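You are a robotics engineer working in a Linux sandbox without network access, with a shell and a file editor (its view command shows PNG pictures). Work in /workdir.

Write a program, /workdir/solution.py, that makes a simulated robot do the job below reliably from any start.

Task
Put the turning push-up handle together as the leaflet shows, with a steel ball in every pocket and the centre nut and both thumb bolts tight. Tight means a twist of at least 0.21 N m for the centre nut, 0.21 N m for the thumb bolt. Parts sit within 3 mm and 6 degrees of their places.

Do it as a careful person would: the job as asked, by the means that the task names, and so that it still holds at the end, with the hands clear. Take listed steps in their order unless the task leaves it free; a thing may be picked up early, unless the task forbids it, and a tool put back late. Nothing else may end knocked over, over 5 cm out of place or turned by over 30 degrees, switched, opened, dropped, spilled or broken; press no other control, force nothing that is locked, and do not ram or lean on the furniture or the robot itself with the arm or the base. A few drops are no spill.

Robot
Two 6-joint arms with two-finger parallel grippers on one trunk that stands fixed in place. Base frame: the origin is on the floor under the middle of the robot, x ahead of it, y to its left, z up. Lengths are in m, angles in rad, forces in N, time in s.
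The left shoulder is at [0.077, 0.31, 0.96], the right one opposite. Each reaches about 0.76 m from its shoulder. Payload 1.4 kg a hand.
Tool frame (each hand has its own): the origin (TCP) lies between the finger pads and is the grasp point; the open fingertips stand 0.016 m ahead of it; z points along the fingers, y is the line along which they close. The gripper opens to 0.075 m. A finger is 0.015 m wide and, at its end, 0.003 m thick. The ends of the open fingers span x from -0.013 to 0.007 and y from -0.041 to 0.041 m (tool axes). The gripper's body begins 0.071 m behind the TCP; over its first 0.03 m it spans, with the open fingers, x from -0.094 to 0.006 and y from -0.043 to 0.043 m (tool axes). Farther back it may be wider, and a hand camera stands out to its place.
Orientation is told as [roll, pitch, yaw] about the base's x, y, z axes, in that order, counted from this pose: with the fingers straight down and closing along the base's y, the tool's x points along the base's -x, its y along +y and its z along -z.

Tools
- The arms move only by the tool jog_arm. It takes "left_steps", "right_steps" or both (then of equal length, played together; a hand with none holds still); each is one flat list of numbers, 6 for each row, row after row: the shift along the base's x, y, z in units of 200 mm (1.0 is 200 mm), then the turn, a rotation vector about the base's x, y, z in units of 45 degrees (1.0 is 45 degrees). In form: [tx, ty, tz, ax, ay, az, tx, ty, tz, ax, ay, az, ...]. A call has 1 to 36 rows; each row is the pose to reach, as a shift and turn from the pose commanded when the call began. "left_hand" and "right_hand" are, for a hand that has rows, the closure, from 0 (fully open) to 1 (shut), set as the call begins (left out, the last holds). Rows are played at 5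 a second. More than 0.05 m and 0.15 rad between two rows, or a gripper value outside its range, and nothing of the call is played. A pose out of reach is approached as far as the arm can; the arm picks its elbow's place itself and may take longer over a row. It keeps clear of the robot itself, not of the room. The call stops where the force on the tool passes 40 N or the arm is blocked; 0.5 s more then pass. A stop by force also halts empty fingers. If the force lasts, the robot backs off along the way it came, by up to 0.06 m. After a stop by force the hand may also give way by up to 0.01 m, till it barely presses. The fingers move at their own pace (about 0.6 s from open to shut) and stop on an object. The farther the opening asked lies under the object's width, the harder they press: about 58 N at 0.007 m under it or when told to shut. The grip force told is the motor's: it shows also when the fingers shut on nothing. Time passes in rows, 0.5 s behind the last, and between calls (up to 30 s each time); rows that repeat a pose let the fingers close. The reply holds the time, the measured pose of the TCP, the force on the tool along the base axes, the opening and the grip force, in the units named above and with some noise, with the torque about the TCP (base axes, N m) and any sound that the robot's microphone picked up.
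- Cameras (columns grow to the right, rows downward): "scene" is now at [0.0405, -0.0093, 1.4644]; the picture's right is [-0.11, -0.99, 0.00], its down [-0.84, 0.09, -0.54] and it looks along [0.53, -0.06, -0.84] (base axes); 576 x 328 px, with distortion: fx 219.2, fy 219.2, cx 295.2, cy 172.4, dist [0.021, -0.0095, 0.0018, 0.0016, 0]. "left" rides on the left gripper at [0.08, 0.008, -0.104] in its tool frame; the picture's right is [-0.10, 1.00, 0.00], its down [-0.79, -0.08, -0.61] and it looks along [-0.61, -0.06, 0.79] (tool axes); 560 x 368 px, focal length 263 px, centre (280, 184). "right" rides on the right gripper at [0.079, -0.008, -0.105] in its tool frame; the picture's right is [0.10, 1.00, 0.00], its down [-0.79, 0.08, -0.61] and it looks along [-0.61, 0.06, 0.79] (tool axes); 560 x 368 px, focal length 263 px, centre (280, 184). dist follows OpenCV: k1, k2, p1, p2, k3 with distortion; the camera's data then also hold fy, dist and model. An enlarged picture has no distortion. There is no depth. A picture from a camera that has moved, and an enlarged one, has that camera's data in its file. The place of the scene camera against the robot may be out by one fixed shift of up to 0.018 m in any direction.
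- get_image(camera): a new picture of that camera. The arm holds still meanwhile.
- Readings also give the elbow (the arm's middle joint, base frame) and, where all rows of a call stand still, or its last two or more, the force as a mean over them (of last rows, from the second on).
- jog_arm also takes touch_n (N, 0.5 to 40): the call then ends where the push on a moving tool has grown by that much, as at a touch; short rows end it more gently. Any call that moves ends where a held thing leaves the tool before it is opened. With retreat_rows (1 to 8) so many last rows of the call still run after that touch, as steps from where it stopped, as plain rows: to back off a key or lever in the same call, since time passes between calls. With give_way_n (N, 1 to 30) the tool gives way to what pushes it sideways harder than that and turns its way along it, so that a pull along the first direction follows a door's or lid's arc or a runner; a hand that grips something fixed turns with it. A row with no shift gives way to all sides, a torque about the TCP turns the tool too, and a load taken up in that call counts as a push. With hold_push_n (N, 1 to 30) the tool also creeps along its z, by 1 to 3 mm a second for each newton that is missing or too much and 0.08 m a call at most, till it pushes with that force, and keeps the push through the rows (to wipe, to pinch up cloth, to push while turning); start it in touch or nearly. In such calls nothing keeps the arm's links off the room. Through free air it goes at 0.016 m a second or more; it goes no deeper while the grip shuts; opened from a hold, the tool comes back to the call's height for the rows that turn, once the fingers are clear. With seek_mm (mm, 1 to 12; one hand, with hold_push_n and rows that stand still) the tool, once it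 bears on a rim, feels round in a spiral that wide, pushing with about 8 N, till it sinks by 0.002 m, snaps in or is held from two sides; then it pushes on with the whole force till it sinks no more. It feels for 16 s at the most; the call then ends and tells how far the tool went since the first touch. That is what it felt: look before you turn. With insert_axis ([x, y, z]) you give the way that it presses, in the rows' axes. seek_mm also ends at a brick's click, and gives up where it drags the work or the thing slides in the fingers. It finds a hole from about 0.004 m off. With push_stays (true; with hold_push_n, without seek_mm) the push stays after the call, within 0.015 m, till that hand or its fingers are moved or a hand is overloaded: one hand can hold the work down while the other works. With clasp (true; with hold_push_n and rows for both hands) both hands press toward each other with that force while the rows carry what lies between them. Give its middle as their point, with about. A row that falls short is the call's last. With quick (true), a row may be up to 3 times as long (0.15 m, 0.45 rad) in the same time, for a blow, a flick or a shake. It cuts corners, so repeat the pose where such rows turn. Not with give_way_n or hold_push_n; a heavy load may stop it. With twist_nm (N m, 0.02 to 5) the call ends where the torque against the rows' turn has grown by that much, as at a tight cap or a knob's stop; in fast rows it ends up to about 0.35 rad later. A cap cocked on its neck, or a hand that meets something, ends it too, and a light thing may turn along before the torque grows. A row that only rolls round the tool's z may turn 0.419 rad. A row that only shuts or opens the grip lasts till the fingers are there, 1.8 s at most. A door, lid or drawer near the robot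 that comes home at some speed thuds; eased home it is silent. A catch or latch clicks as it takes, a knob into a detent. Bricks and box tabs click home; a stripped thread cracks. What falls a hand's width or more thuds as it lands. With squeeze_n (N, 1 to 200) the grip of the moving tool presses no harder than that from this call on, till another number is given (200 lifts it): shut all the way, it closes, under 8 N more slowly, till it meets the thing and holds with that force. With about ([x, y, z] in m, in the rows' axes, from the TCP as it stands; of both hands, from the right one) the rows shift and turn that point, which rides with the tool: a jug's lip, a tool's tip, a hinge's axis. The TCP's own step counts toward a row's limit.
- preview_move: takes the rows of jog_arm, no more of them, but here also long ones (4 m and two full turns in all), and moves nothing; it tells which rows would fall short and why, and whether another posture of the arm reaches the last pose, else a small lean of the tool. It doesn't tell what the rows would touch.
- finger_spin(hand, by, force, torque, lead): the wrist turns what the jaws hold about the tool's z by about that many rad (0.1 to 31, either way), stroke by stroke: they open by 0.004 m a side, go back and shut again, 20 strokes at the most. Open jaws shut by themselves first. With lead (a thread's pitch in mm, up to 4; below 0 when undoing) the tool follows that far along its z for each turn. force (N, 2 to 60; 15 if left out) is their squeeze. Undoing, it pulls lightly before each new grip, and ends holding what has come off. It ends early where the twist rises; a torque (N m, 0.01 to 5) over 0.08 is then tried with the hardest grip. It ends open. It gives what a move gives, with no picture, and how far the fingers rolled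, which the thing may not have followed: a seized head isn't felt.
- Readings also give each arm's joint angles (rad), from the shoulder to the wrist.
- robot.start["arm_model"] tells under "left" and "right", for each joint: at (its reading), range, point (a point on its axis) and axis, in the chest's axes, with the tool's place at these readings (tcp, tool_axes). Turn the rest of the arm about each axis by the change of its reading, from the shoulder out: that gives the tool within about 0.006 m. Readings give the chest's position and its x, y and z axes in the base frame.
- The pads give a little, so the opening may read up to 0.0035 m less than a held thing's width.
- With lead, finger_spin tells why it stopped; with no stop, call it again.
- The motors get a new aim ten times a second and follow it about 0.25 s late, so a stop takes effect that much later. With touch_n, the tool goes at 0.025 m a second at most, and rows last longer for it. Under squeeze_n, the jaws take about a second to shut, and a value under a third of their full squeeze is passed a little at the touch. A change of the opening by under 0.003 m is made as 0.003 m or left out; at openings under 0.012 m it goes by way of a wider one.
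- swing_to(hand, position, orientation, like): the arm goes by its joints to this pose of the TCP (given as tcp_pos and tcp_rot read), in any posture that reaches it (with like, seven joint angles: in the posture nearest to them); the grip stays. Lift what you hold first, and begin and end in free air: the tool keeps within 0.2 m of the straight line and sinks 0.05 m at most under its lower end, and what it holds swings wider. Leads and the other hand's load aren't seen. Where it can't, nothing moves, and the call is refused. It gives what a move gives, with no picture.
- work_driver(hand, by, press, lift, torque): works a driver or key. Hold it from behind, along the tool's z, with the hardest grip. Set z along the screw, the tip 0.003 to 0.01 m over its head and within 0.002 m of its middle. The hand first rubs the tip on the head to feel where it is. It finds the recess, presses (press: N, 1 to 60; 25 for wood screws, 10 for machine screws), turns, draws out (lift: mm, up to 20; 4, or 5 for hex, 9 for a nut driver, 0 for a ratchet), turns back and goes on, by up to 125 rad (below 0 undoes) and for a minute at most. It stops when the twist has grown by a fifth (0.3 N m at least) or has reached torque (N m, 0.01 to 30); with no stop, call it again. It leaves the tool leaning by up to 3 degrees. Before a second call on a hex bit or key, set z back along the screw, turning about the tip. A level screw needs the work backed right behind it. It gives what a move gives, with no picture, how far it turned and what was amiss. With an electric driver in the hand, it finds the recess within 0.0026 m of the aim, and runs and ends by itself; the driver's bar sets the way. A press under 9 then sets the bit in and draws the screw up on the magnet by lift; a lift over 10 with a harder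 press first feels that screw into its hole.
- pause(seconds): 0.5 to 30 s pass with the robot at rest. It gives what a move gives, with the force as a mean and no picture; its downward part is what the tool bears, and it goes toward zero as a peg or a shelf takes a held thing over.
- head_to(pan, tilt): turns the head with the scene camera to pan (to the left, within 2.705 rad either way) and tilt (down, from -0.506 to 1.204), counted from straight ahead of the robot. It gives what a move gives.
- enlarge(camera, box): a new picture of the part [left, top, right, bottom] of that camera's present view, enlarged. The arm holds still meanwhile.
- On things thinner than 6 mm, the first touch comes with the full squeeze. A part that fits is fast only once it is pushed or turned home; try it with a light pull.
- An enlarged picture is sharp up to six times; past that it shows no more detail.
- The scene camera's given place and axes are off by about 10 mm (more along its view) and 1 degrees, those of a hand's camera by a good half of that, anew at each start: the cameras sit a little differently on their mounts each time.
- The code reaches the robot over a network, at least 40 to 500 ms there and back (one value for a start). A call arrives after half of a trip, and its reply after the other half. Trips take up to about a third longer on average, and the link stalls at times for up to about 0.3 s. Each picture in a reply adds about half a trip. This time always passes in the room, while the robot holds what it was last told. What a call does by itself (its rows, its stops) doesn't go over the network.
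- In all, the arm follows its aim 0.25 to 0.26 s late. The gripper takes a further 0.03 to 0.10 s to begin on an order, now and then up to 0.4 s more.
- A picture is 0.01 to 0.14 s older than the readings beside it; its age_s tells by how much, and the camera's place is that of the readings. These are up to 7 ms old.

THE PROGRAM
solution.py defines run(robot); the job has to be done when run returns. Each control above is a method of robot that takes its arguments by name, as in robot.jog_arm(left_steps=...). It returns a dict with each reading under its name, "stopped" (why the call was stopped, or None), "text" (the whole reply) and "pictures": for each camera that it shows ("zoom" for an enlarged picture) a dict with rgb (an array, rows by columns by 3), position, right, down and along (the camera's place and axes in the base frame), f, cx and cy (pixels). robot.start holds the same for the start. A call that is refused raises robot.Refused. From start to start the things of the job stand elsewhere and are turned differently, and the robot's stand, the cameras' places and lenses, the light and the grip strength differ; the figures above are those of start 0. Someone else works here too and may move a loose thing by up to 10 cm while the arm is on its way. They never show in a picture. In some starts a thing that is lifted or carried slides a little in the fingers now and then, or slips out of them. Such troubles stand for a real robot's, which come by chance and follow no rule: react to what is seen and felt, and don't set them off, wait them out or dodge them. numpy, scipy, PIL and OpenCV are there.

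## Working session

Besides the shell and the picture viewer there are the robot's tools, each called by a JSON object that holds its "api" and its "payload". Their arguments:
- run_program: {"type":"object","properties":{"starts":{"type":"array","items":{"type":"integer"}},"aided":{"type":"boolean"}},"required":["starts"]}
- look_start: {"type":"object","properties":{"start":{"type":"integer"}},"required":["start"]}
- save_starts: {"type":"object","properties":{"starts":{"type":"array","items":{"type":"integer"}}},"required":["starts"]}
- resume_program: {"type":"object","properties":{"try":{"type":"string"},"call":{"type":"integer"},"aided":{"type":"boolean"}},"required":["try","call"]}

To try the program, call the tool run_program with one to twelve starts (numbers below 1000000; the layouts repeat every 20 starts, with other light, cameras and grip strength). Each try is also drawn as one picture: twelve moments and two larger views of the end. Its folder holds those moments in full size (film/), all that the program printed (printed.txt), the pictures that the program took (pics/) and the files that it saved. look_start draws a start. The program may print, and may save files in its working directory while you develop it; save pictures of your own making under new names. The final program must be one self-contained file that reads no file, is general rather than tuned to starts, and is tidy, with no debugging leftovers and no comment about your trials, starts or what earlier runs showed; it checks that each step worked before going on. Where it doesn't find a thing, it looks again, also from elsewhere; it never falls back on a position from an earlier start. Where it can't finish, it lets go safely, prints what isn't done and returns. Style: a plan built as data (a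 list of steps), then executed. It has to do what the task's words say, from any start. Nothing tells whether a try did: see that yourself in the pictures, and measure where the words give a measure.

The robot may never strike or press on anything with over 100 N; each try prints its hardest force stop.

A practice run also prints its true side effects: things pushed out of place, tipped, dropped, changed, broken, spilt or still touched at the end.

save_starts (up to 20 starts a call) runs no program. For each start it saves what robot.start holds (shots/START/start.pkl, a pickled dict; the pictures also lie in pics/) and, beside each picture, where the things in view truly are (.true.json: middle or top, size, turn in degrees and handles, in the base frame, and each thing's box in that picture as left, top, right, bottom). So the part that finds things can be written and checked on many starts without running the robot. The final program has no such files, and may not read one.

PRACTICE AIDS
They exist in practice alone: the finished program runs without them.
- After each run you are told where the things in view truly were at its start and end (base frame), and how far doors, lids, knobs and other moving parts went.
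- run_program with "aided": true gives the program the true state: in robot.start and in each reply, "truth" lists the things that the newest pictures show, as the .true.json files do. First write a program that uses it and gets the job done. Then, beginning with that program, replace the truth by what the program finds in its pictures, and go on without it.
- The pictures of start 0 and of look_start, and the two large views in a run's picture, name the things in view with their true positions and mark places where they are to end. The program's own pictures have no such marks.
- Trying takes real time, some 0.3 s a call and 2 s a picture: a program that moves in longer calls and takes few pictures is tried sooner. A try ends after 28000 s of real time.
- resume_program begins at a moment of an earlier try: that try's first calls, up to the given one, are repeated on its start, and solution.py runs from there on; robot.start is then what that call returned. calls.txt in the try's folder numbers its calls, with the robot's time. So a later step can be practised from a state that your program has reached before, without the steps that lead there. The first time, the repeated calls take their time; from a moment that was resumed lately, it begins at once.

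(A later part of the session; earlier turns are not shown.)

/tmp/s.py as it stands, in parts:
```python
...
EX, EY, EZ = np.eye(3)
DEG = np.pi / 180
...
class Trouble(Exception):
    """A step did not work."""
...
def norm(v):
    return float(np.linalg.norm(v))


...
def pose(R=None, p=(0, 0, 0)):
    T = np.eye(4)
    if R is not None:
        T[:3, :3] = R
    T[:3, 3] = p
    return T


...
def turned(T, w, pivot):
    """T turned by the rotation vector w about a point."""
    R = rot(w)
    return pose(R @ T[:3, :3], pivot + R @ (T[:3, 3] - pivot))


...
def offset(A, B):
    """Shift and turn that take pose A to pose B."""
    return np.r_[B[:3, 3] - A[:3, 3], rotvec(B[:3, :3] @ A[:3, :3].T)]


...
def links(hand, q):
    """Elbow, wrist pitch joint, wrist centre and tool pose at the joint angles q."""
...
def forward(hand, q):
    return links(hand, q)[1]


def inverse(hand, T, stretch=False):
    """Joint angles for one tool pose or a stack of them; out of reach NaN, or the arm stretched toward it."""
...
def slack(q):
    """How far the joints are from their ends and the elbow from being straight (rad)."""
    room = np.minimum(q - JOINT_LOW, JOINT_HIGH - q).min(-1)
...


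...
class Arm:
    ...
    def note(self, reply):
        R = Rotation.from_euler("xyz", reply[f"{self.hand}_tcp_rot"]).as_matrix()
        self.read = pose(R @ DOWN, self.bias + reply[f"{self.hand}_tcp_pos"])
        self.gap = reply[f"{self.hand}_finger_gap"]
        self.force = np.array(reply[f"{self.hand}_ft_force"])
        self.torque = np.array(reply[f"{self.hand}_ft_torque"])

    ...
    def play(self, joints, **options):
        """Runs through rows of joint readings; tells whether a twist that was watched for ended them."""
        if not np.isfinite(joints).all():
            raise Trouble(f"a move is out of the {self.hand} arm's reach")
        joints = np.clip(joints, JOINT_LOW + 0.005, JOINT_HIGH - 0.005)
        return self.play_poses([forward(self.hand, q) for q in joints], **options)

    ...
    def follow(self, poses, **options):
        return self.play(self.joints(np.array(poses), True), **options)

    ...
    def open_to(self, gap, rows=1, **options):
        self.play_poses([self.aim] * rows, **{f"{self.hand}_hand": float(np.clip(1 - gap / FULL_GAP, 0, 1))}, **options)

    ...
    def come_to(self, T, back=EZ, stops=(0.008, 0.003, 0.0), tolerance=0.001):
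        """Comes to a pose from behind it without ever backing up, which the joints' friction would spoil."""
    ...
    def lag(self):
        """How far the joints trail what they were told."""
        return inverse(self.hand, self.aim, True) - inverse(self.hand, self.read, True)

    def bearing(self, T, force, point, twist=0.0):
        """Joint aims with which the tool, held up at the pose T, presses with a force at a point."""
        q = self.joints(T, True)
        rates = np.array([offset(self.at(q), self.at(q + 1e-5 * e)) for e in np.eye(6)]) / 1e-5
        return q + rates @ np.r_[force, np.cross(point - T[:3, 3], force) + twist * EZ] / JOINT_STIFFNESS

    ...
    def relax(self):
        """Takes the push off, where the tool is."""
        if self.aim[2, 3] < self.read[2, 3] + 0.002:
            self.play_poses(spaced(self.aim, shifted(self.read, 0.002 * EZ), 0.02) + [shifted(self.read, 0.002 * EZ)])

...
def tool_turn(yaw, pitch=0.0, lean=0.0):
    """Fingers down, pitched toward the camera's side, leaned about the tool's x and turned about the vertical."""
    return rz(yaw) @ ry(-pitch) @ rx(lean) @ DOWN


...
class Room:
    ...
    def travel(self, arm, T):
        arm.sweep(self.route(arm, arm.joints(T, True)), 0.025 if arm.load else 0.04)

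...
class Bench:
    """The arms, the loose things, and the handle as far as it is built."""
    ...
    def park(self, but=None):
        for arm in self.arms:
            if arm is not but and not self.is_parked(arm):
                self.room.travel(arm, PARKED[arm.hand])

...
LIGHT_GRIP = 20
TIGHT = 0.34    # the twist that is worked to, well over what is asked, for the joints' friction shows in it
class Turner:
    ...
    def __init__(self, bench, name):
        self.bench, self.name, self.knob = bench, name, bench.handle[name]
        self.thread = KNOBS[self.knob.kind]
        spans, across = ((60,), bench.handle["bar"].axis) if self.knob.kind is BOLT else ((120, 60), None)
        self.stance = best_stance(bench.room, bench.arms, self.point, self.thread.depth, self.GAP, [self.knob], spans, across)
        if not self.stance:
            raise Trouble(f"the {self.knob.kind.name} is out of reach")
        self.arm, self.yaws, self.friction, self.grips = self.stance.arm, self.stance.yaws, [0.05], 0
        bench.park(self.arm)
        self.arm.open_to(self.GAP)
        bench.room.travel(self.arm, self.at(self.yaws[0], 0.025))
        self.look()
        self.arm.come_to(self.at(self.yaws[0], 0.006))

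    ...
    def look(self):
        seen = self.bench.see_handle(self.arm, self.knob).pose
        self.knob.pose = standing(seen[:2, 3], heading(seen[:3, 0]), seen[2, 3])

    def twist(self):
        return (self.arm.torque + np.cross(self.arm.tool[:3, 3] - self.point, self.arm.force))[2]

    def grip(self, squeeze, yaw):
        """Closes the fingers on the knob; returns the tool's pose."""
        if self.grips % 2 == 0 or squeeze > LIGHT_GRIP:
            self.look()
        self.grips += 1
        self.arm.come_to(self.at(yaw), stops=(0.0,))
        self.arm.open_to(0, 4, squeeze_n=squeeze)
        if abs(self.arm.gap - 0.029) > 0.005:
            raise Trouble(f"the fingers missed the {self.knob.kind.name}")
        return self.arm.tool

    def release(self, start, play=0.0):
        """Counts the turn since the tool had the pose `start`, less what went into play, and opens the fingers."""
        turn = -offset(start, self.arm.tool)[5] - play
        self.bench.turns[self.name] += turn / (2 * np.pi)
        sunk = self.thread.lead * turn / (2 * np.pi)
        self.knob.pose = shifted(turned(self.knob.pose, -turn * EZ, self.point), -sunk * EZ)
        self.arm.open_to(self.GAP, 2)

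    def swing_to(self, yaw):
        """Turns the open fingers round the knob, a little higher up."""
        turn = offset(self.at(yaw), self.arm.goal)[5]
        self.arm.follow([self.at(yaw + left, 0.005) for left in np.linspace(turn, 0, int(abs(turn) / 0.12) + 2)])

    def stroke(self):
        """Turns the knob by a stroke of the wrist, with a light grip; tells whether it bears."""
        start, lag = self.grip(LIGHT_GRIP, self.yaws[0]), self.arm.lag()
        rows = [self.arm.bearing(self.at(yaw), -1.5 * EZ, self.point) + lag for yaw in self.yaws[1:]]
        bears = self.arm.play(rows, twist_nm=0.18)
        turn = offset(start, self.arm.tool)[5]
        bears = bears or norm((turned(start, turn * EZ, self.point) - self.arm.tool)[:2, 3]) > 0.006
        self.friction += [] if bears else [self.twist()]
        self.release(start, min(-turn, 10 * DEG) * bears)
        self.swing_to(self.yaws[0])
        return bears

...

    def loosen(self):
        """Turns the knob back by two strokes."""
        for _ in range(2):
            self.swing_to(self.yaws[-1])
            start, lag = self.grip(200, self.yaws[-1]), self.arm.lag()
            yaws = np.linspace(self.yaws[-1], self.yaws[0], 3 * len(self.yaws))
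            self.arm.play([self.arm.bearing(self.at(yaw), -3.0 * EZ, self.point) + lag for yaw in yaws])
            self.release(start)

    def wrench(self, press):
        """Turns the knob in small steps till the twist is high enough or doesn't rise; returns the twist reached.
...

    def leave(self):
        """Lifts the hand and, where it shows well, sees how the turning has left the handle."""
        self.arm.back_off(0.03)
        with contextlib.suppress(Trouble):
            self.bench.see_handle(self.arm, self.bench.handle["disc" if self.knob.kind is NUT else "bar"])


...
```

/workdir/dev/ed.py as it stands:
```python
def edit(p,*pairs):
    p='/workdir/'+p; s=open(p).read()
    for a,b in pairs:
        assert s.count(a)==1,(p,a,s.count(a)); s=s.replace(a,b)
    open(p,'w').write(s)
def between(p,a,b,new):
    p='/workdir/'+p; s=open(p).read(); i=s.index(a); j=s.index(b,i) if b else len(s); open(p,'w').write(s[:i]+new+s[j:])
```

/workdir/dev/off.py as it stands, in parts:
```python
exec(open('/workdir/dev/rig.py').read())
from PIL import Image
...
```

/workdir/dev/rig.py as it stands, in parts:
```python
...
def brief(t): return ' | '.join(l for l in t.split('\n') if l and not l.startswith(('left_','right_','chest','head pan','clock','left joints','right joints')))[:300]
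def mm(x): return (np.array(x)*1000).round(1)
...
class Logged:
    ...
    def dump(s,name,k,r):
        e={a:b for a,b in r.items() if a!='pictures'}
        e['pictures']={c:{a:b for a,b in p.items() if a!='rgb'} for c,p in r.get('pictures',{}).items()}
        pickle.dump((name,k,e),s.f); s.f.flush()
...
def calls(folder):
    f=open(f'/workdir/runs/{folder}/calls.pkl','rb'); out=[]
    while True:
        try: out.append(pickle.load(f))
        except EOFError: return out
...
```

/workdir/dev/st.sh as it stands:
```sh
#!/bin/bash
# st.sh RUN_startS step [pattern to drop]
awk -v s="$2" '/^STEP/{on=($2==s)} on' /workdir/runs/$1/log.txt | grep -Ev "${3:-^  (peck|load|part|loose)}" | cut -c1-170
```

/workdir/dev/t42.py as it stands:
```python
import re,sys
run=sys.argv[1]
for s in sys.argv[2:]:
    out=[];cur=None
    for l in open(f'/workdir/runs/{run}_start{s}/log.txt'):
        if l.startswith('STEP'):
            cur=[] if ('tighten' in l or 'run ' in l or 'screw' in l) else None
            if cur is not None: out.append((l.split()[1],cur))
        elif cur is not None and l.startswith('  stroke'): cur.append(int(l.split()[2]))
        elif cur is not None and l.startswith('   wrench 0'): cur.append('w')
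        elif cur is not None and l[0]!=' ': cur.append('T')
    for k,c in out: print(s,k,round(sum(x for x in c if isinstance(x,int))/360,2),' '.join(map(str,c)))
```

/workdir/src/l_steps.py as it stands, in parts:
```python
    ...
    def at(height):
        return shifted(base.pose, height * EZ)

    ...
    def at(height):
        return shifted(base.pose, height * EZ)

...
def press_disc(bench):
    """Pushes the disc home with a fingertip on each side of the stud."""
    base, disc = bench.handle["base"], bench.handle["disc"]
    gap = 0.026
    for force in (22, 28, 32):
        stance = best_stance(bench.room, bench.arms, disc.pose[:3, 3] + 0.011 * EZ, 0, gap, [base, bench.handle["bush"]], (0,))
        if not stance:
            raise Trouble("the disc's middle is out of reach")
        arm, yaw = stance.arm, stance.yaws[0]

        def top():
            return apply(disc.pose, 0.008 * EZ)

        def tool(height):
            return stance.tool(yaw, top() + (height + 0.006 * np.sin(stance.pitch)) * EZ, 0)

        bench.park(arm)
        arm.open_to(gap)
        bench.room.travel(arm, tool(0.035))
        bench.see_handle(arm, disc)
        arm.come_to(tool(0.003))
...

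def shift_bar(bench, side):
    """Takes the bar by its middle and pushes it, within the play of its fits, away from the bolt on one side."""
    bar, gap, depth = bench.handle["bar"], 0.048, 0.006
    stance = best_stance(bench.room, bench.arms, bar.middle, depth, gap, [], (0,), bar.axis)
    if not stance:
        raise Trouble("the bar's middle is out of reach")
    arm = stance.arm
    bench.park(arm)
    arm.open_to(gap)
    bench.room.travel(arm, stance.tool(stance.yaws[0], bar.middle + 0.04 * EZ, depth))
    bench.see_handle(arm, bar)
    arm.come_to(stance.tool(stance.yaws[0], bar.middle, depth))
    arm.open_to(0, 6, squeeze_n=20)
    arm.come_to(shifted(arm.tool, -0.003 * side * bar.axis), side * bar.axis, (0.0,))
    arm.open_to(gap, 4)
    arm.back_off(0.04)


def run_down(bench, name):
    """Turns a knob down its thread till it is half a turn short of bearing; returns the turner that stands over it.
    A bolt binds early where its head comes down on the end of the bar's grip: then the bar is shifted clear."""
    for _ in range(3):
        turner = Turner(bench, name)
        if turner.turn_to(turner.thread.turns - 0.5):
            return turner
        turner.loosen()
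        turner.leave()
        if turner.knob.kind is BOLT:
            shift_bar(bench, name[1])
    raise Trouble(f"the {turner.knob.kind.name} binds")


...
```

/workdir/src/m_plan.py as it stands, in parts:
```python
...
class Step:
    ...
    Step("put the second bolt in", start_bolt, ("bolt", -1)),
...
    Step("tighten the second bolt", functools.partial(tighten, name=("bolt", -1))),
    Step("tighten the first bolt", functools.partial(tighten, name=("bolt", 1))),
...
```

{"api": "resume_program", "payload": {"try": "052_start3", "call": 847, "aided": true}}

```text
start 3: the program ran to its end; ended at 2571 s after 386 calls; force stops 0; side effects: none; picture: runs/053_start3/film.png
truly, at the start (base frame, m): handle base middle [0.368, 0.129, 0.767], turned -90.0 degrees; steel ball middle [0.298, 0.262, 0.756], turned 84.0 degrees; steel ball middle [0.251, 0.435, 0.748], turned 105.0 degrees; steel ball middle [0.4, 0.377, 0.748], turned -120.0 degrees; steel ball middle [0.419, 0.322, 0.748], turned -3.0 degrees; steel ball middle [0.249, 0.176, 0.748], turned 32.0 degrees; steel ball middle [0.312, 0.465, 0.748], turned 2.0 degrees; bronze bush middle [0.21, 0.368, 0.753], turned 129.0 degrees; turning disc middle [0.292, -0.083, 0.753], turned -123.0 degrees; grip bar middle [0.47, -0.075, 0.762], turned -90.0 degrees; upright middle [0.425, 0.447, 0.77], turned 93.0 degrees; upright middle [0.267, 0.538, 0.77], turned -157.0 degrees; centre nut middle [0.375, 0.258, 0.748], turned -149.0 degrees; thumb bolt middle [0.528, -0.226, 0.749], turned 12.0 degrees; thumb bolt middle [0.563, -0.086, 0.749], turned -9.0 degrees; leaflet middle [0.561, 0.275, 0.882], turned -91.0 degrees
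truly, at the end (base frame, m): handle base middle [0.265, 0.176, 0.767], turned 0.0 degrees; steel ball middle [0.292, 0.22, 0.76], turned 81.0 degrees; steel ball middle [0.289, 0.13, 0.76], turned 121.0 degrees; steel ball middle [0.237, 0.132, 0.76], turned -74.0 degrees; steel ball middle [0.317, 0.174, 0.76], turned -26.0 degrees; steel ball middle [0.24, 0.222, 0.76], turned 129.0 degrees; steel ball middle [0.212, 0.178, 0.76], turned 37.0 degrees; turning disc middle [0.264, 0.176, 0.781], turned -39.0 degrees; grip bar middle [0.264, 0.177, 0.848], turned -39.0 degrees; upright middle [0.222, 0.211, 0.815], turned 81.0 degrees; upright middle [0.307, 0.141, 0.815], turned -73.0 degrees; centre nut middle [0.265, 0.176, 0.786], turned -79.0 degrees; thumb bolt middle [0.307, 0.141, 0.826], turned 25.0 degrees; thumb bolt middle [0.221, 0.21, 0.826], turned -27.0 degrees; yellow plug middle [0.255, -0.461, 0.747], turned 1.0 degrees; green plug middle [0.327, -0.491, 0.747], turned 1.0 degrees
["tighten the second bolt: the handle's bar isn't where it was", "tighten the second bolt: the handle's bar isn't where it was", 'DONE @call 386 t=1088']
```

```bash
cd /workdir; python dev/t42.py 053 3; grep -Ev "^  (peck|load|loose|stroke [0-9]+ (59|60) )|^   (wrench|!)|part bolt" runs/053_start3/log.txt | cut -c1-190 | head -70
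```

```text
3 20 3.72 59 60 60 60 59 60 60 59 60 59 60 60 60 60 12 2 -59 -59 T 60 21 0 -59 -60 T 59 60 60 60 60 60 60 59 59 60 21 w 27
3 21 0.59 60 60 59 5 w 27
STEP 20 tighten the second bolt @call 0 t=0
 stance right 0.17 12 [90. 30.] 3
  stroke 15 12 [ 0.  -0.1 -0.1] 0.04 0.0278
  stroke 16 2 [ 0.4 -0.7 -0.3] 0.0 0.0276
  stroke 17 -59 [ 3.6 10.5  0.1] -0.16 0.0279
  stroke 18 -59 [ 3.2 -1.5 -0.2] -0.08 0.0272
  part bar 0.23 131 [-4.8  2.9  0.2  0.3 -0.2 13.2]
  part bar 0.29 109 [ -8.2  14.7   0.    0.2   0.5 220.4]
  part bar 0.28 141 [ 7.2  1.4 -0.2  0.1 -0.2 -4.9]
  part bar 0.21 129 [ -4.4  11.9   0.1   0.1  -0.1 163.5]
tighten the second bolt: the handle's bar isn't where it was
  survey base [0.337 0.159 0.752] weak {} missing [] built 15
 stance left 0.13 0 [ -50. -110.] 7
  stroke 2 21 [-3.1 -0.3 -0.5] -0.05 0.0277
  stroke 3 0 [-3.6  0.3  0.2] -0.07 0.0276
  stroke 4 -59 [-12.5  13.2  -0.8] -0.2 0.0269
  stroke 5 -60 [ 3.2 13.5 -0.2] -0.15 0.0268
  part bar 0.2 169 [-0.4  7.3 -0.1  0.1  0.1 -5.7]
  part bar 0.25 154 [ -19.8    0.3    0.8   -0.    -0.  -182.5]
  part bar 0.35 164 [-3.8  5.1  1.1 -0.1  0.3  5. ]
  part bar 0.28 130 [   2.1  -12.4   -0.1   -0.1    0.  -198.3]
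tighten the second bolt: the handle's bar isn't where it was
  survey base [0.27  0.174 0.752] weak {} missing [] built 15
 stance left 0.1 0 [  0. -60.] -3
  stroke 11 21 [-0.7 -1.2  0.1] -0.03 0.0279
  stroke 12 27 [-1.1 -0.4 -0. ] 0.01 0.0274
  part bar 0.39 132 [  3.   -0.3   2.   -0.2   0.2 -25.3]
  part bar 0.9 133 [   0.8    5.2    4.4    0.7    0.4 -103.6]
  TRUTH base[0,0,27] disc[0,0,41] bar[0,1,108] upright[-46,31,76] upright[47,-30,75] nut[0,0,46] bolt[46,-30,86] bolt[-46,30,87]
STEP 21 tighten the first bolt @call 331 t=951
 stance left 0.22 0 [  0. -60.] 3
  stroke 4 5 [-0.1  0.4  0. ] -0.09 0.0273
  stroke 5 27 [0.7 1.8 0.2] -0.02 0.0274
  part bar 0.35 108 [  3.2   2.6  -1.1  -0.1  -0.1 -10.4]
  part bar 0.88 108 [  -1.2   -1.8   -0.9   -0.5   -0.8 -103.1]
  TRUTH base[0,0,27] disc[-1,0,41] bar[-1,1,108] upright[-43,35,75] upright[42,-35,75] nut[0,0,46] bolt[42,-35,86] bolt[-44,34,86]
STEP 22 take the hands away @call 385 t=1086
  TRUTH base[0,0,27] disc[-1,0,41] bar[-1,1,108] upright[-43,35,75] upright[42,-35,75] nut[0,0,46] bolt[42,-35,86] bolt[-44,34,86]
DONE @call 386 t=1088
```

```bash
cd /workdir; cat > /tmp/e3.py <<'E'
exec(open('/workdir/dev/ed.py').read())
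between('src/k_turn.py','    def loosen(self):','    def leave(self','''    def wrench(self, press, sense=1):
        """Turns the knob on (or back) in small steps with the hardest grip; returns the twist reached. Turning on ends
        where the twist doesn't rise. The hand presses down and pushes against the turn, so that the handle stays put."""
        self.swing_to(self.yaws[::sense][0])
        arm, start, twists = self.arm, self.grip(200, self.yaws[::sense][0]), [0.0] * 3
        point, friction, reached = self.point, np.median(self.friction), 0.0
        lever = (point - self.bench.handle["base"].middle) * (1, 1, 0)
        counter = 0.8 * np.cross(EZ, lever) / (lever @ lever + 0.01 ** 2)
        for k, turn in enumerate(np.arange(0, 60, 2.5) * DEG):
            force = (press + 12 * reached) * min(1, (k + 1) / 2) * -EZ + sense * reached * counter
            arm.play([arm.bearing(turned(start, -sense * turn * EZ, point), force, point, -sense * reached)] * 3)
            twists.append(sense * self.twist() - friction)
            note("   wrench", k, round(twists[-1], 2), round(offset(start, arm.tool)[5] / DEG, 1), mm(offset(turned(start, -sense * turn * EZ, point), arm.tool)[:3]), arm.force)  # DEV
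            reached = max(np.mean(twists[-3:]), 0)
            level = k > 7 and reached < 0.04 or k > 11 and reached < np.mean(twists[-10:-7]) + 0.01
            if reached > TIGHT or level and sense > 0:
                break
        arm.relax()
        self.release(start)
        return reached

''')
edit('src/k_turn.py',
('''        start, lag = self.grip(LIGHT_GRIP, self.yaws[0]), self.arm.lag()''','''        start, lag = self.grip(LIGHT_GRIP, self.yaws[0]), self.arm.lag()'''),
('''        self.release(start, min(-turn, 10 * DEG) * bears)
        self.swing_to(self.yaws[0])
''','''        self.release(start, min(-turn, 10 * DEG) * bears)
'''),
('''        self.swing_to(self.yaws[::sense][0])
''',''),
('''        """Closes the fingers on the knob; returns the tool's pose."""
''','''        """Turns the open fingers round the knob, a little higher up, and closes them on it; returns the tool's pose."""
        turn = offset(self.at(yaw), self.arm.goal)[5]
        self.arm.follow([self.at(yaw + left, 0.005) for left in np.linspace(turn, 0, int(abs(turn) / 0.12) + 2)])
'''),
('''        self.look()
        self.arm.come_to(self.at(self.yaws[0], 0.006))''','''        self.look()
        self.arm.come_to(self.at(self.yaws[0], 0.006))'''))
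between('src/k_turn.py','    def swing_to(self','    def stroke(self','')
edit('src/l_steps.py',('turner.loosen()','turner.wrench(13, -1)'),
('''    A bolt binds early where its head comes down on the end of the bar's grip: then the bar is shifted clear."""''','''    A knob that binds on the way is loosened and tried again."""'''),
('''def shift_bar(bench, side):
    """Takes the bar by its middle and pushes it, within the play of its fits, away from the bolt on one side."""''',
'''def shift_bar(bench, side):
    """Takes the bar by its middle and pushes it, within the play of its fits, away from the bolt on one side.
    That bolt's head would else come down on the end of the bar's grip and bind there."""'''),
('''    if not stance:
        raise Trouble("the bar's middle is out of reach")
    arm = stance.arm
    bench.park(arm)
    arm.open_to(gap)
    bench.room.travel(arm, stance.tool(stance.yaws[0], bar.middle + 0.04''','''    if not stance:
        return
    arm = stance.arm
    note(" shift", arm.hand, round(stance.cost, 2), round(stance.pitch / DEG))  # DEV
    bench.park(arm)
    arm.open_to(gap)
    bench.room.travel(arm, stance.tool(stance.yaws[0], bar.middle + 0.04'''))
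edit('src/m_plan.py',
('''    Step("run the first bolt down", functools.partial(screw_in, name=("bolt", 1))),
''','''    Step("shift the bar clear of the first bolt's head", functools.partial(shift_bar, side=1)),
    Step("run the first bolt down", functools.partial(screw_in, name=("bolt", 1))),
    Step("shift the bar clear of the second bolt's head", functools.partial(shift_bar, side=-1)),
'''))
E
python /tmp/e3.py; python dev/build.py /tmp/s.py | tail -3; sed -n 36,75p src/k_turn.py; dev/mk.sh 'resume=("052_start3",20),upto=99' 'del PLAN[21]; del PLAN[19]'
```

```text
unused methods []
unread attributes []
2541 lines; over 125: 6
        self.knob.pose = standing(seen[:2, 3], heading(seen[:3, 0]), seen[2, 3])

    def twist(self):
        return (self.arm.torque + np.cross(self.arm.tool[:3, 3] - self.point, self.arm.force))[2]

    def grip(self, squeeze, yaw):
        """Turns the open fingers round the knob, a little higher up, and closes them on it; returns the tool's pose."""
        turn = offset(self.at(yaw), self.arm.goal)[5]
        self.arm.follow([self.at(yaw + left, 0.005) for left in np.linspace(turn, 0, int(abs(turn) / 0.12) + 2)])
        if self.grips % 2 == 0 or squeeze > LIGHT_GRIP:
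            self.look()
        self.grips += 1
        self.arm.come_to(self.at(yaw), stops=(0.0,))
        self.arm.open_to(0, 4, squeeze_n=squeeze)
        if abs(self.arm.gap - 0.029) > 0.005:
            raise Trouble(f"the fingers missed the {self.knob.kind.name}")
        return self.arm.tool

    def release(self, start, play=0.0):
        """Counts the turn since the tool had the pose `start`, less what went into play, and opens the fingers."""
        turn = -offset(start, self.arm.tool)[5] - play
        note("  stroke", self.grips, round(turn / DEG), mm(offset(turned(start, -(turn + play) * EZ, self.point), self.arm.tool)[:3]), round(self.twist(), 2), self.arm.gap)  # DEV
        self.bench.turns[self.name] += turn / (2 * np.pi)
        sunk = self.thread.lead * turn / (2 * np.pi)
        self.knob.pose = shifted(turned(self.knob.pose, -turn * EZ, self.point), -sunk * EZ)
        self.arm.open_to(self.GAP, 2)

    def stroke(self):
        """Turns the knob by a stroke of the wrist, with a light grip; tells whether it bears."""
        start, lag = self.grip(LIGHT_GRIP, self.yaws[0]), self.arm.lag()
        rows = [self.arm.bearing(self.at(yaw), -1.5 * EZ, self.point) + lag for yaw in self.yaws[1:]]
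        bears = self.arm.play(rows, twist_nm=0.18)
        turn = offset(start, self.arm.tool)[5]
        bears = bears or norm((turned(start, turn * EZ, self.point) - self.arm.tool)[:2, 3]) > 0.006
        self.friction += [] if bears else [self.twist()]
        self.release(start, min(-turn, 10 * DEG) * bears)
        return bears

    def turn_to(self, turns):
        """Runs the knob down the free part of its thread to about this count of turns; tells whether it got there."""
```

{"api": "resume_program", "payload": {"try": "052_start3", "call": 847, "aided": true}}

```text
start 3: the program ran to its end; ended at 2469 s after 330 calls; force stops 0; side effects: none; picture: runs/054_start3/film.png
truly, at the start (base frame, m): handle base middle [0.368, 0.129, 0.767], turned -90.0 degrees; steel ball middle [0.298, 0.262, 0.756], turned 84.0 degrees; steel ball middle [0.251, 0.435, 0.748], turned 105.0 degrees; steel ball middle [0.4, 0.377, 0.748], turned -120.0 degrees; steel ball middle [0.419, 0.322, 0.748], turned -3.0 degrees; steel ball middle [0.249, 0.176, 0.748], turned 32.0 degrees; steel ball middle [0.312, 0.465, 0.748], turned 2.0 degrees; bronze bush middle [0.21, 0.368, 0.753], turned 129.0 degrees; turning disc middle [0.292, -0.083, 0.753], turned -123.0 degrees; grip bar middle [0.47, -0.075, 0.762], turned -90.0 degrees; upright middle [0.425, 0.447, 0.77], turned 93.0 degrees; upright middle [0.267, 0.538, 0.77], turned -157.0 degrees; centre nut middle [0.375, 0.258, 0.748], turned -149.0 degrees; thumb bolt middle [0.528, -0.226, 0.749], turned 12.0 degrees; thumb bolt middle [0.563, -0.086, 0.749], turned -9.0 degrees; leaflet middle [0.561, 0.275, 0.882], turned -91.0 degrees
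truly, at the end (base frame, m): handle base middle [0.364, 0.132, 0.767], turned -94.0 degrees; turning disc middle [0.364, 0.133, 0.781], turned -145.0 degrees; grip bar middle [0.364, 0.133, 0.848], turned -144.0 degrees; upright middle [0.409, 0.165, 0.815], turned -23.0 degrees; upright middle [0.319, 0.101, 0.816], turned -178.0 degrees; centre nut middle [0.364, 0.132, 0.786], turned -173.0 degrees; thumb bolt middle [0.319, 0.101, 0.826], turned -48.0 degrees; thumb bolt middle [0.409, 0.165, 0.826], turned -130.0 degrees; yellow plug middle [0.255, -0.461, 0.747], turned 1.0 degrees; green plug middle [0.327, -0.491, 0.747], turned 1.0 degrees; blue plug middle [0.363, -0.611, 0.747], turned 1.0 degrees; leaflet middle [0.561, 0.275, 0.882], turned -91.0 degrees
['DONE @call 330 t=970']
```

```bash
cd /workdir; python dev/t42.py 054 3; grep -Ev "^  (peck|load|loose|stroke [0-9]+ (59|60) )|^   (!)|part bolt" runs/054_start3/log.txt | cut -c1-150 | head -60
```

```text
3 20 3.97 60 59 59 59 59 60 59 60 59 60 59 60 60 59 37 0 0 w -56 60 59 60 60 60 60 60 60 60 59 6 w 13
3 21 0.57 60 60 59 4 w 23
STEP 20 tighten the second bolt @call 0 t=0
 stance right 0.17 12 [90. 30.] 3
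  stroke 15 37 [-1.3  0.1 -0.1] -0.0 0.0276
  stroke 16 0 [ 0.4 -0.2 -0. ] -0.07 0.0278
  stroke 17 0 [ 0.4  0.2 -0.4] -0.1 0.0276
   wrench 0 -0.05 -0.0 [ 0.6 -0.7 -1.4] [-1. -3.  5.]
   wrench 1 0.01 1.5 [-0.8 -0.2 -2.6] [-0.6  0.3 11.6]
   wrench 2 0.06 3.8 [ 0.  -0.5 -2.8] [-1.3 -2.4 11. ]
   wrench 3 0.05 6.2 [-0.3 -0.5 -2.8] [ 1.   0.7 12.6]
   wrench 4 0.07 8.9 [-1.2  0.2 -2.9] [-0.6 -0.4 12.3]
   wrench 5 0.11 11.4 [-1.1  0.3 -3. ] [-0.2 -0.7 11.8]
   wrench 6 0.05 13.8 [-1.2  0.4 -3. ] [ 1.4  0.  13.6]
   wrench 7 0.12 16.2 [-1.1  0.4 -2.8] [-0.2 -0.6 12.2]
   wrench 8 0.1 19.2 [-1.2  0.3 -3. ] [-0.6 -0.3 12.5]
   wrench 9 0.07 21.6 [-1.1  0.3 -3. ] [-0.7 -3.5 12. ]
   wrench 10 0.06 23.7 [-1.1  0.5 -2.9] [-0.9 -3.3 11.1]
   wrench 11 0.1 26.0 [-0.7  0.3 -2.8] [-0.2 -0.9 12.3]
   wrench 12 0.06 28.5 [-0.8  0.2 -2.9] [-0.7 -2.1 11.4]
   wrench 13 0.18 30.9 [-0.7  0.2 -2.9] [-0.6 -2.7 12.2]
   wrench 14 0.09 34.1 [-0.9  0.3 -3. ] [-0.4 -1.7 12.1]
   wrench 15 0.17 36.4 [-1.1  0.2 -3. ] [ 0.7 -2.2 12.1]
   wrench 16 0.22 39.3 [-1.   0.3 -2.8] [ 3.   1.  15.1]
   wrench 17 0.15 41.3 [-1.1  0.5 -3.1] [ 1.6 -0.5 13. ]
   wrench 18 0.15 44.0 [-1.1  0.4 -3.1] [ 1.9 -1.2 13.7]
   wrench 19 0.16 46.4 [-1.2  0.5 -3.1] [ 2.  -0.1 15.9]
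   wrench 20 0.13 49.1 [-0.9  0.3 -3. ] [ 0.7 -3.1 11.6]
   wrench 21 0.11 51.8 [-0.8  0.1 -2.9] [-1.  -3.6 11.4]
   wrench 22 0.09 54.0 [-1.   0.3 -2.8] [ 1.6  0.  14.6]
   wrench 23 0.11 56.6 [-0.8 -0.1 -2.9] [-0.8 -2.5 13. ]
  stroke 18 -56 [ 1.8 -1.3 -0.5] -0.06 0.0272
  part bar 0.36 201 [ 4.4 -4.4 -0.3 -0.1  0.5 -4.7]
  part bar 0.92 163 [  4.8  -3.9  -1.2   0.7  -0.5 -77.4]
 shift left 0.2 0
  part bar 0.86 155 [ 0.5 -2.3 -0.7 -0.8 -0.2  4.5]
 stance right 0.22 12 [80. 20.] -3
  stroke 11 6 [ 1.  -0.6  0.3] -0.07 0.0276
   wrench 0 -0.04 -0.0 [-0.4 -0.2 -1. ] [-0.8 -1.2  3. ]
   wrench 1 0.05 -1.3 [-1.1 -0.1 -1.9] [1.  1.4 9.5]
   wrench 2 0.1 -3.3 [-1.1 -0.3 -2. ] [-1.8 -0.4  6.7]
   wrench 3 0.24 -5.6 [-0.5 -0.6 -2. ] [-2.3 -3.4  5.9]
   wrench 4 0.32 -7.5 [-0.5 -0.6 -2.4] [-0.4  0.3  8.6]
   wrench 5 0.37 -10.4 [-1.4  0.4 -2.9] [-1.5  2.   9.8]
   wrench 6 0.34 -13.5 [-1.5 -0.1 -3.2] [-1.9  2.6 11. ]
  stroke 12 13 [-2.4  1.9 -0.6] 0.01 0.0276
  part bar 0.22 117 [-2.3  3.6  0.2 -0.1  0.  -7. ]
  part bar 0.94 132 [   8.    -7.4   -0.8   -0.9    1.1 -251. ]
  TRUTH base[0,0,27] disc[1,1,41] bar[0,0,108] upright[44,35,75] upright[-42,-34,75] nut[0,0,46] bolt[-42,-34,86] bolt[44,35,87]
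STEP 21 tighten the first bolt @call 274 t=842
 stance left 0.31 0 [70. 10.] 1
  stroke 4 4 [0.1 0.3 0.1] -0.06 0.0274
   wrench 0 -0.07 0.0 [-1.2 -0.  -0.7] [-4.5  1.2  2.6]
   wrench 1 -0.01 -0.7 [-0.7 -0.4 -1.1] [-1.5 -0.2  6. ]
   wrench 2 0.08 -2.4 [-0.4 -0.6 -0.9] [-1.2  0.6  6.3]
   wrench 3 0.14 -5.0 [-0.1 -0.7 -1. ] [-1.1 -0.2  6.3]
   wrench 4 0.16 -7.9 [ 0.  -0.2 -1. ] [ 1.  -0.4  8.5]
   wrench 5 0.22 -10.1 [-0.8  0.8 -1.2] [ 0.6 -1.7  9.1]
   wrench 6 0.26 -12.7 [-1.3  1.1 -1.3] [-1.7 -1.3  8.3]
   wrench 7 0.29 -15.1 [-1.6  0.8 -1.3] [ 1.4 -2.1  9.4]
   wrench 8 0.3 -17.6 [-1.4  1.5 -1.5] [ 0.3 -2.2 11.3]
   wrench 9 0.38 -20.1 [-1.3  1.3 -1.4] [ 2.5 -3.  10.9]
```

```bash
cd /workdir; dev/st.sh 051_start7 9 '^  (peck|part|loose)' | cut -c1-150 | head -50; cat src/f_room.py
```

```text
STEP 9 put the bush on the stud @call 382 t=715
 take bush [0.291 0.176 0.753] left cost 0.18 [0, 0] [20. 34.] 0
   ! stopped in row 6 (left hand): the held thing left the tool; the commanded pose is now the measured one stopped in row 6 (left hand): the held thi
put the bush on the stud: the left arm didn't get through a move (stopped in row 6 (left hand): the held thing left the tool; the commanded pose is no
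  survey base [0.403 0.169 0.752] weak {} missing [] built 7
 take bush [0.3   0.179 0.75 ] right cost 4.6 [50, 40] [20. 30.] 0
   ! None right hand out of reach, approached as far as the arm can: row 26 (row 26: the arm would meet the robot's body; short by 0.011 m and 0.017 r
put the bush on the stud: the right arm didn't get through a move (out of reach)
   ! None right hand out of reach, approached as far as the arm can: row 1 (row 1: the arm would meet the robot's body; short by 0.009 m and 0.0 rad)
put the bush on the stud: the right arm didn't get through a move (out of reach)
   ! None right hand out of reach, approached as far as the arm can: row 1 (row 1: the arm would meet the robot's body; short by 0.01 m and 0.0 rad)
put the bush on the stud: the right arm didn't get through a move (out of reach)
   ! None right hand out of reach, approached as far as the arm can: row 1 (row 1: the arm would meet the robot's body; short by 0.01 m and 0.0 rad)
put the bush on the stud: the right arm didn't get through a move (out of reach)
   ! None right hand out of reach, approached as far as the arm can: row 1 (row 1: the arm would meet the robot's body; short by 0.011 m and 0.0 rad)
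put the bush on the stud: the right arm didn't get through a move (out of reach)
   ! None right hand out of reach, approached as far as the arm can: row 1 (row 1: the arm would meet the robot's body; short by 0.01 m and 0.0 rad)
put the bush on the stud: the right arm didn't get through a move (out of reach)
  TRUTH base[0,0,27] ball[2,-52,20]t28 ball[-44,-29,20]t2 ball[-3,51,20]t2 ball[42,29,20]t22 ball[-46,24,20]t8 ball[45,-23,20]t23
FAILED 9 put the bush on the stud
   ! None right hand out of reach, approached as far as the arm can: row 1 (row 1: the arm would meet the robot's body; short by 0.01 m and 0.0 rad)
safe the right arm didn't get through a move (out of reach)
# ---------------------------------------------------------------- keeping clear

def tool_turn(yaw, pitch=0.0, lean=0.0):
    """Fingers down, pitched toward the camera's side, leaned about the tool's x and turned about the vertical."""
    return rz(yaw) @ ry(-pitch) @ rx(lean) @ DOWN


def stack(turns, place, tool_point=(0, 0, 0)):
    """Tool poses with these orientations that put a point of the tool at a place."""
    T = np.tile(np.eye(4), (len(turns), 1, 1))
    T[:, :3, :3] = turns
    T[:, :3, 3] = place - T[:, :3, :3] @ np.asarray(tool_point, float)
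    return T


def all_shifted(T, d):
    T = T.copy()
    T[..., :3, 3] += d
    return T


WRIST_SPHERES = np.array([(0, 0, 0.085, 0.06), (0.07, 0, 0.025, 0.045), (-0.1, 0, 0.09, 0.055)])
LOOKING_TURNS = np.array([tool_turn(yaw * DEG, pitch * DEG, lean * DEG) for yaw in range(-180, 180, 20)
                          for pitch in (-30, -15, 0, 15, 30) for lean in (-30, -15, 0, 15, 30)])


class Room:
    """What stands where, and ways for the arms between it."""

    def __init__(self):
        self.things, self.furniture = [], []
        self.mishaps = []       # tool poses with which taking something went wrong
        self.chance = np.random.default_rng(0)

    def solids(self, ignore=()):
        return self.furniture + [s for t in self.things if t not in ignore and t.pose is not None for s in t.solids()]

    def screens(self, thing, ignore=()):
        """The things that may hide some of this one."""
        return [(t.kind.shape, t.pose) for t in self.things if t is not thing and t not in ignore and t.pose is not None
                and norm(t.middle - thing.middle) < t.kind.radius + thing.kind.radius + 0.06]

    def clearance(self, arm, tools, gap, ignore=(), load=None, grip=None, floor=TABLE_Z):
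        """For each tool pose, how far the fingers and the load stay from other things; the rest of the hand
        and the wrist count as a little larger than they are."""
        spheres = hand_spheres(gap)
        if load is not None:
            points = apply(grip, skin(load.kind))
            spheres = np.vstack([spheres, np.c_[points, np.zeros(len(points))]])
        P = np.einsum("nij,kj->nki", tools[:, :3, :3], spheres[:, :3]) + tools[:, None, :3, 3]
        q = arm.joints(tools, True)
        link = Rotation.from_euler("ZY", np.c_[q[:, 0], q[:, 1:4].sum(1)]).as_matrix()
        wrist = P[:, len(hand_spheres(gap)) - 1, None] + np.einsum("nij,kj->nki", link, WRIST_SPHERES[:, :3])
        P, radii = np.concatenate([P, wrist], 1), np.r_[spheres[:, 3], WRIST_SPHERES[:, 3]]
        gaps = np.minimum(distance_to(self.solids(ignore), P), P[..., 2] - floor) - radii
        return np.where(radii > 0, np.maximum(gaps - 0.006, 0.6 * gaps - 0.0012), gaps).min(1)

    def route(self, arm, end, margin=0.025):
        """Joint waypoints from where the arm is to the joint readings `end`, clear of everything."""
        start = inverse(arm.hand, arm.aim, True)
        ends = [arm.at(start), arm.at(end)]
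        at_ends = self.clearance(arm, np.array(ends), arm.gap, load=arm.load, grip=arm.grip)

        def worst(points):
            lack = -1.0
                count = norm(arm.at(a)[:3, 3] - arm.at(b)[:3, 3]) / 0.012 + abs(a - b).max() / 0.12
                tools = np.array([arm.at(q) for q in np.linspace(a, b, int(np.clip(count, 3, 70)))])
                needed = np.min([gap - 0.002 + 0.2 * np.linalg.norm(tools[:, :3, 3] - T[:3, 3], axis=1)
                                 for gap, T in zip(at_ends, ends)], 0)
                gaps = self.clearance(arm, tools, arm.gap, load=arm.load, grip=arm.grip)
                lack = max(lack, (np.minimum(needed, margin) - gaps).max())
            return lack

        def raised(q, rise):
            for back in (0, 0.3, 0.7, 1.2):
                T = arm.at(q)
                inward = unit((shoulder(arm.hand) - T[:3, 3]) * (1, 1, 0))
                up = arm.joints(shifted(T, rise * (EZ + back * inward)))
                if slack(up) > 0.04:
                    return up
            return q - (0, 2 * rise, 0, 0, 0, 0)

        routes = [[start, end]] + [[start, raised(start, rise), raised(end, rise), end] for rise in (0.04, 0.08, 0.13)]
        for points in routes:
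            if worst(points) <= 0:
                return points[1:]
        for _ in range(30):
            rise = self.chance.uniform(0.03, 0.15)
            middle = arm.joints(pose(tool_turn(*self.chance.normal(0, (0.6, 0.2, 0.2))), np.r_[
                shoulder(arm.hand)[:2] + self.chance.uniform((0.18, -0.25), (0.38, 0.25)), 0.93 + rise]))
            points = [start, raised(start, rise), middle, raised(end, rise), end]
            if slack(middle) > 0.05 and worst(points) <= 0:
                return points[1:]
        lack, best = min((worst(points), k) for k, points in enumerate(routes))
        if lack > 0.6 * margin:
            raise Trouble(f"the {arm.hand} arm has no free way")
        return routes[best][1:]

    def travel(self, arm, T):
        arm.sweep(self.route(arm, arm.joints(T, True)), 0.025 if arm.load else 0.04)

    def vantages(self, arm, point, ahead, margin=0.02):
        """Free tool poses from which the hand's camera sees a point, `ahead` of the fingers."""
        tools = stack(LOOKING_TURNS, point, (0, 0, ahead))
        tools = tools[slack(arm.joints(tools)) > 0.1]
        if len(tools):
            tools = tools[self.clearance(arm, tools, arm.gap, load=arm.load, grip=arm.grip) > margin]
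        return tools
```

```bash
cd /workdir; cat > dev/t44.py <<'E'
exec(open('/workdir/dev/off.py').read())
C=calls('051_start7')
for n in range(382,len(C)):
    name,k,r=C[n]
    if name=='jog_arm' and 'right_steps' in k: print(n,len(k['right_steps'])//6,r['right_tcp_pos'],r['right_tcp_rot'],r['right_joint angles'],r['right_elbow'],r['right_finger_gap'],brief(r['text'])[:330] if 'reach' in r['text'] else '')
E
python dev/t44.py | cut -c1-520 | head -12; sed -n '/^def shoulder/,/^def slack/p' src/a_geometry.py; grep -n "def slack" -A4 src/a_geometry.py; grep -n "JOINT_LOW\|SHOULDER\b" src/a_geometry.py | head; grep -h "meet the\|meet " runs/05*/log.txt | cut -c1-140 | sort | uniq -c | head
```

```text
413 1 [0.2327, -0.4217, 1.0465] [0.019, -0.297, -0.557] [-0.63, -0.295, 0.0, 1.798, 1.344, 1.531, -0.072] [0.0141, -0.267, 1.2132] 0.0295 
414 32 [0.3235, 0.1464, 0.8279] [-0.073, -0.813, -0.29] [1.215, 1.206, 0.0, 0.63, 1.339, 2.386, 1.548] [0.1529, -0.05, 1.0539] 0.0295 right hand out of reach, approached as far as the arm can: row 26 (row 26: the arm would meet the robot's body; short by 0.011 m and 0.017 rad)
415 2 [0.3232, 0.1473, 0.8293] [-0.07, -0.82, -0.288] [1.216, 1.206, 0.0, 0.627, 1.34, 2.393, 1.55] [0.1519, -0.0502, 1.0539] 0.0295 
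416 3 [0.3234, 0.1474, 0.8265] [-0.066, -0.822, -0.292] [1.216, 1.204, 0.0, 0.639, 1.326, 2.393, 1.55] [0.1519, -0.0502, 1.0539] 0.0396 
417 7 [0.3234, 0.1474, 0.8266] [-0.066, -0.822, -0.292] [1.216, 1.204, 0.0, 0.641, 1.326, 2.395, 1.55] [0.1519, -0.0502, 1.0539] 0.0396 right hand out of reach, approached as far as the arm can: row 1 (row 1: the arm would meet the robot's body; short by 0.009 m and 0.0 rad)
418 3 [0.3234, 0.1482, 0.8286] [-0.063, -0.822, -0.293] [1.218, 1.206, 0.0, 0.632, 1.332, 2.395, 1.55] [0.1519, -0.0502, 1.0539] 0.0497 
419 7 [0.3234, 0.1483, 0.8286] [-0.063, -0.822, -0.293] [1.218, 1.206, 0.0, 0.632, 1.332, 2.395, 1.55] [0.1519, -0.0502, 1.0539] 0.0497 right hand out of reach, approached as far as the arm can: row 1 (row 1: the arm would meet the robot's body; short by 0.01 m and 0.0 rad)
420 2 [0.3234, 0.1483, 0.8286] [-0.063, -0.822, -0.293] [1.218, 1.206, 0.0, 0.632, 1.332, 2.395, 1.55] [0.1519, -0.0502, 1.0539] 0.0497 
421 3 [0.3232, 0.1489, 0.8286] [-0.059, -0.822, -0.295] [1.218, 1.204, 0.0, 0.634, 1.328, 2.395, 1.55] [0.152, -0.05, 1.055] 0.0595 
422 7 [0.3232, 0.1489, 0.8286] [-0.059, -0.822, -0.295] [1.218, 1.204, 0.0, 0.634, 1.328, 2.395, 1.55] [0.152, -0.05, 1.055] 0.0595 right hand out of reach, approached as far as the arm can: row 1 (row 1: the arm would meet the robot's body; short by 0.01 m and 0.0 rad)
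423 3 [0.3235, 0.1487, 0.8301] [-0.057, -0.824, -0.3] [1.218, 1.208, 0.0, 0.621, 1.34, 2.396, 1.557] [0.152, -0.0499, 1.0539] 0.0696 
424 7 [0.3235, 0.1487, 0.8301] [-0.057, -0.824, -0.3] [1.218, 1.208, 0.0, 0.621, 1.34, 2.396, 1.557] [0.152, -0.0499, 1.0539] 0.0696 right hand out of reach, approached as far as the arm can: row 1 (row 1: the arm would meet the robot's body; short by 0.011 m and 0.0 rad)
def shoulder(hand):
    return np.array([0.06, 0.3 * SIDE[hand], 0.96])


def links(hand, q):
    """Elbow, wrist pitch joint, wrist centre and tool pose at the joint angles q."""
    R = rz(q[0])
    p = shoulder(hand) + 0.02 * R[:, 0]
    points = []
    for angle, link in zip(q[1:4], ((0, 0, UPPER_ARM), (FOREARM[0], 0, FOREARM[1]), (0, 0, -WRIST))):
        R = R @ ry(angle)
        p = p + R @ link
        points.append(p)
    R = R @ rx(q[4]) @ rz(q[5])
    return np.array(points), pose(R @ DOWN, p + R @ HAND)


def forward(hand, q):
    return links(hand, q)[1]


def inverse(hand, T, stretch=False):
    """Joint angles for one tool pose or a stack of them; out of reach NaN, or the arm stretched toward it."""
    R = T[..., :3, :3] @ DOWN
    w = T[..., :3, 3] - R @ HAND - shoulder(hand)
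    pan = np.arctan2(w[..., 1], w[..., 0])
    c, s = np.cos(pan)[..., None], np.sin(pan)[..., None]
    ahead, across = c * R[..., 0, :] + s * R[..., 1, :], c * R[..., 1, :] - s * R[..., 0, :]
    pitch = np.arctan2(ahead[..., 2], R[..., 2, 2])
    x = np.hypot(w[..., 0], w[..., 1]) - 0.02 + WRIST * np.sin(pitch)
    z = w[..., 2] + WRIST * np.cos(pitch)
    fore = np.hypot(*FOREARM)
    cos_bend = (x * x + z * z - UPPER_ARM ** 2 - fore ** 2) / (2 * UPPER_ARM * fore)
    bend = np.where((abs(cos_bend) <= 1) | stretch, np.arccos(np.clip(cos_bend, -1, 1)), np.nan)
    lift = np.arctan2(x, z) - np.arctan2(fore * np.sin(bend), UPPER_ARM + fore * np.cos(bend))
    elbow = bend - np.arctan2(*FOREARM)
    return np.stack([pan, lift, elbow, pitch - lift - elbow, np.arcsin(np.clip(-across[..., 2], -1, 1)),
                     np.arctan2(across[..., 0], across[..., 1])], -1)


def slack(q):
167:def slack(q):
168-    """How far the joints are from their ends and the elbow from being straight (rad)."""
169-    room = np.minimum(q - JOINT_LOW, JOINT_HIGH - q).min(-1)
170-    return np.nan_to_num(np.minimum(room, 0.5 * (q[..., 2] + np.arctan2(*FOREARM) - 0.15)), nan=-1.0)
123:JOINT_LOW = np.array([-2.5, -1.536, -1.536, -3.107, -1.536, -2.059])
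169:    room = np.minimum(q - JOINT_LOW, JOINT_HIGH - q).min(-1)
      1    ! None right hand out of reach, approached as far as the arm can: row 1 (row 1: the arm would meet the robot's body; short by 0.009 m and
      4    ! None right hand out of reach, approached as far as the arm can: row 1 (row 1: the arm would meet the robot's body; short by 0.01 m and 
      1    ! None right hand out of reach, approached as far as the arm can: row 1 (row 1: the arm would meet the robot's body; short by 0.011 m and
      1    ! None right hand out of reach, approached as far as the arm can: row 26 (row 26: the arm would meet the robot's body; short by 0.011 m a
```

View /workdir/runs/051_start7/film.png

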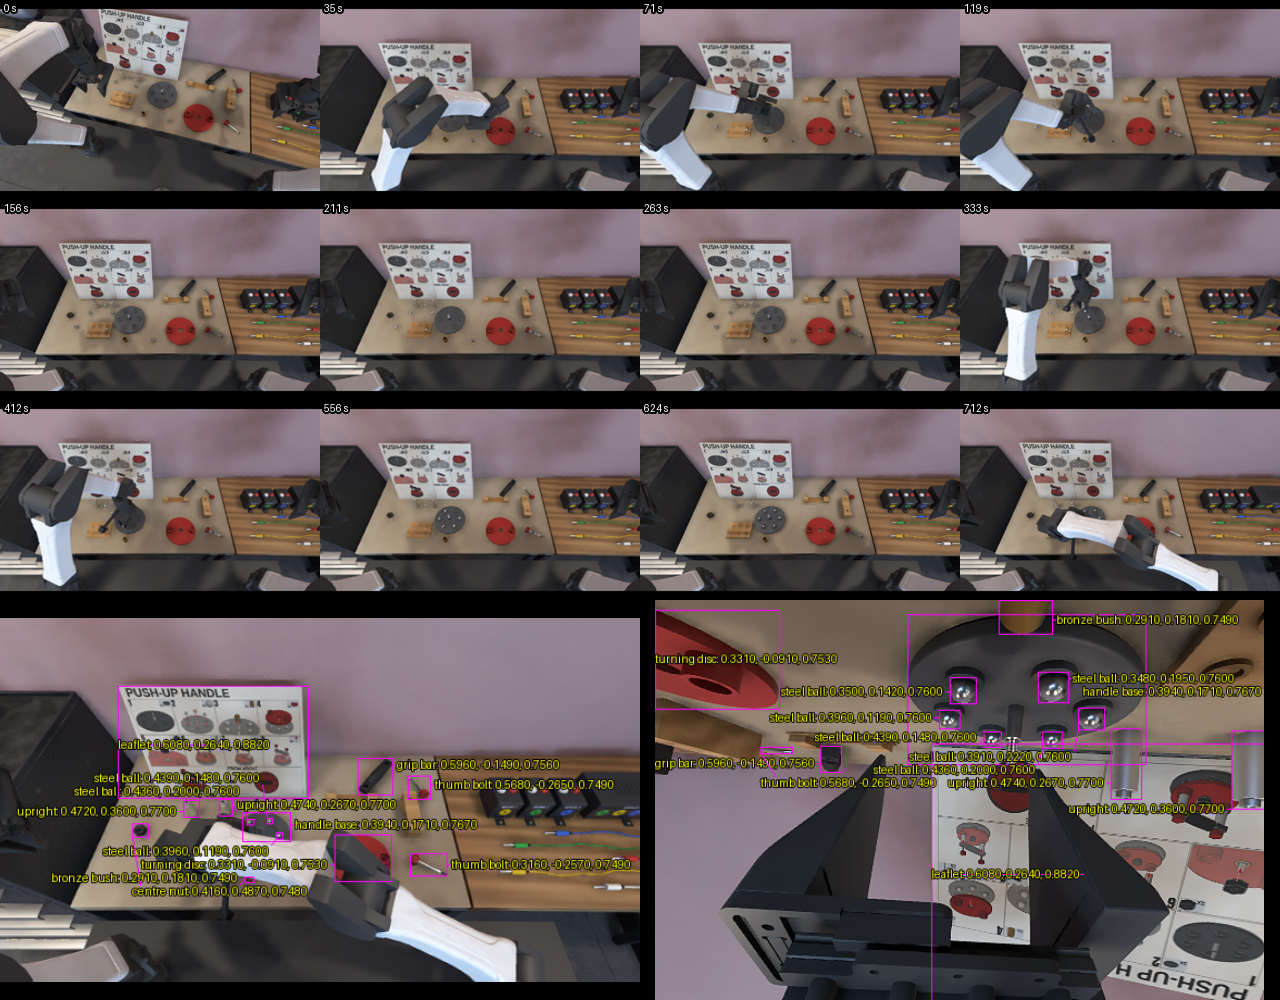

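```bash
cd /workdir; cat > solution.py <<'E'
exec(open('/workdir/dev/rig.py').read())
def run(robot):
    b=Bench(robot); b.park(); rng=np.random.default_rng(1); out=[]
    for hand in ('right','left'):
        arm=b.arms[hand=='right']; n=0
        while n<(420 if hand=='right' else 120):
            T=pose(tool_turn(rng.uniform(-np.pi,np.pi),rng.uniform(-50,55)*DEG,rng.uniform(-30,30)*DEG),(rng.uniform(.12,.42),SIDE[hand]*rng.uniform(-.35,.25),rng.uniform(.75,1.0)))
            q=inverse(hand,T)
            if not slack(q)>.04: continue
            P,_=links(hand,q)
            if min(norm(P[0,:2]),norm(P[2,:2])-.03,norm(T[:2,3]))>.22 and rng.random()>.05: continue
            n+=1
            qa=inverse(hand,arm.aim); rows=[forward(hand,x) for x in np.linspace(qa,q,7)[1:]]
            try: r=robot.preview_move(**{hand+'_steps':np.ravel([offset(arm.aim,R)/np.repeat((.2,np.pi/4),3) for R in rows]).tolist()})['text']
            except robot.Refused as e: r='REF '+str(e)
            out.append((hand,q,r))
    pickle.dump(out,open('prev.pkl','wb'))
E
```

```text
(no output)
```

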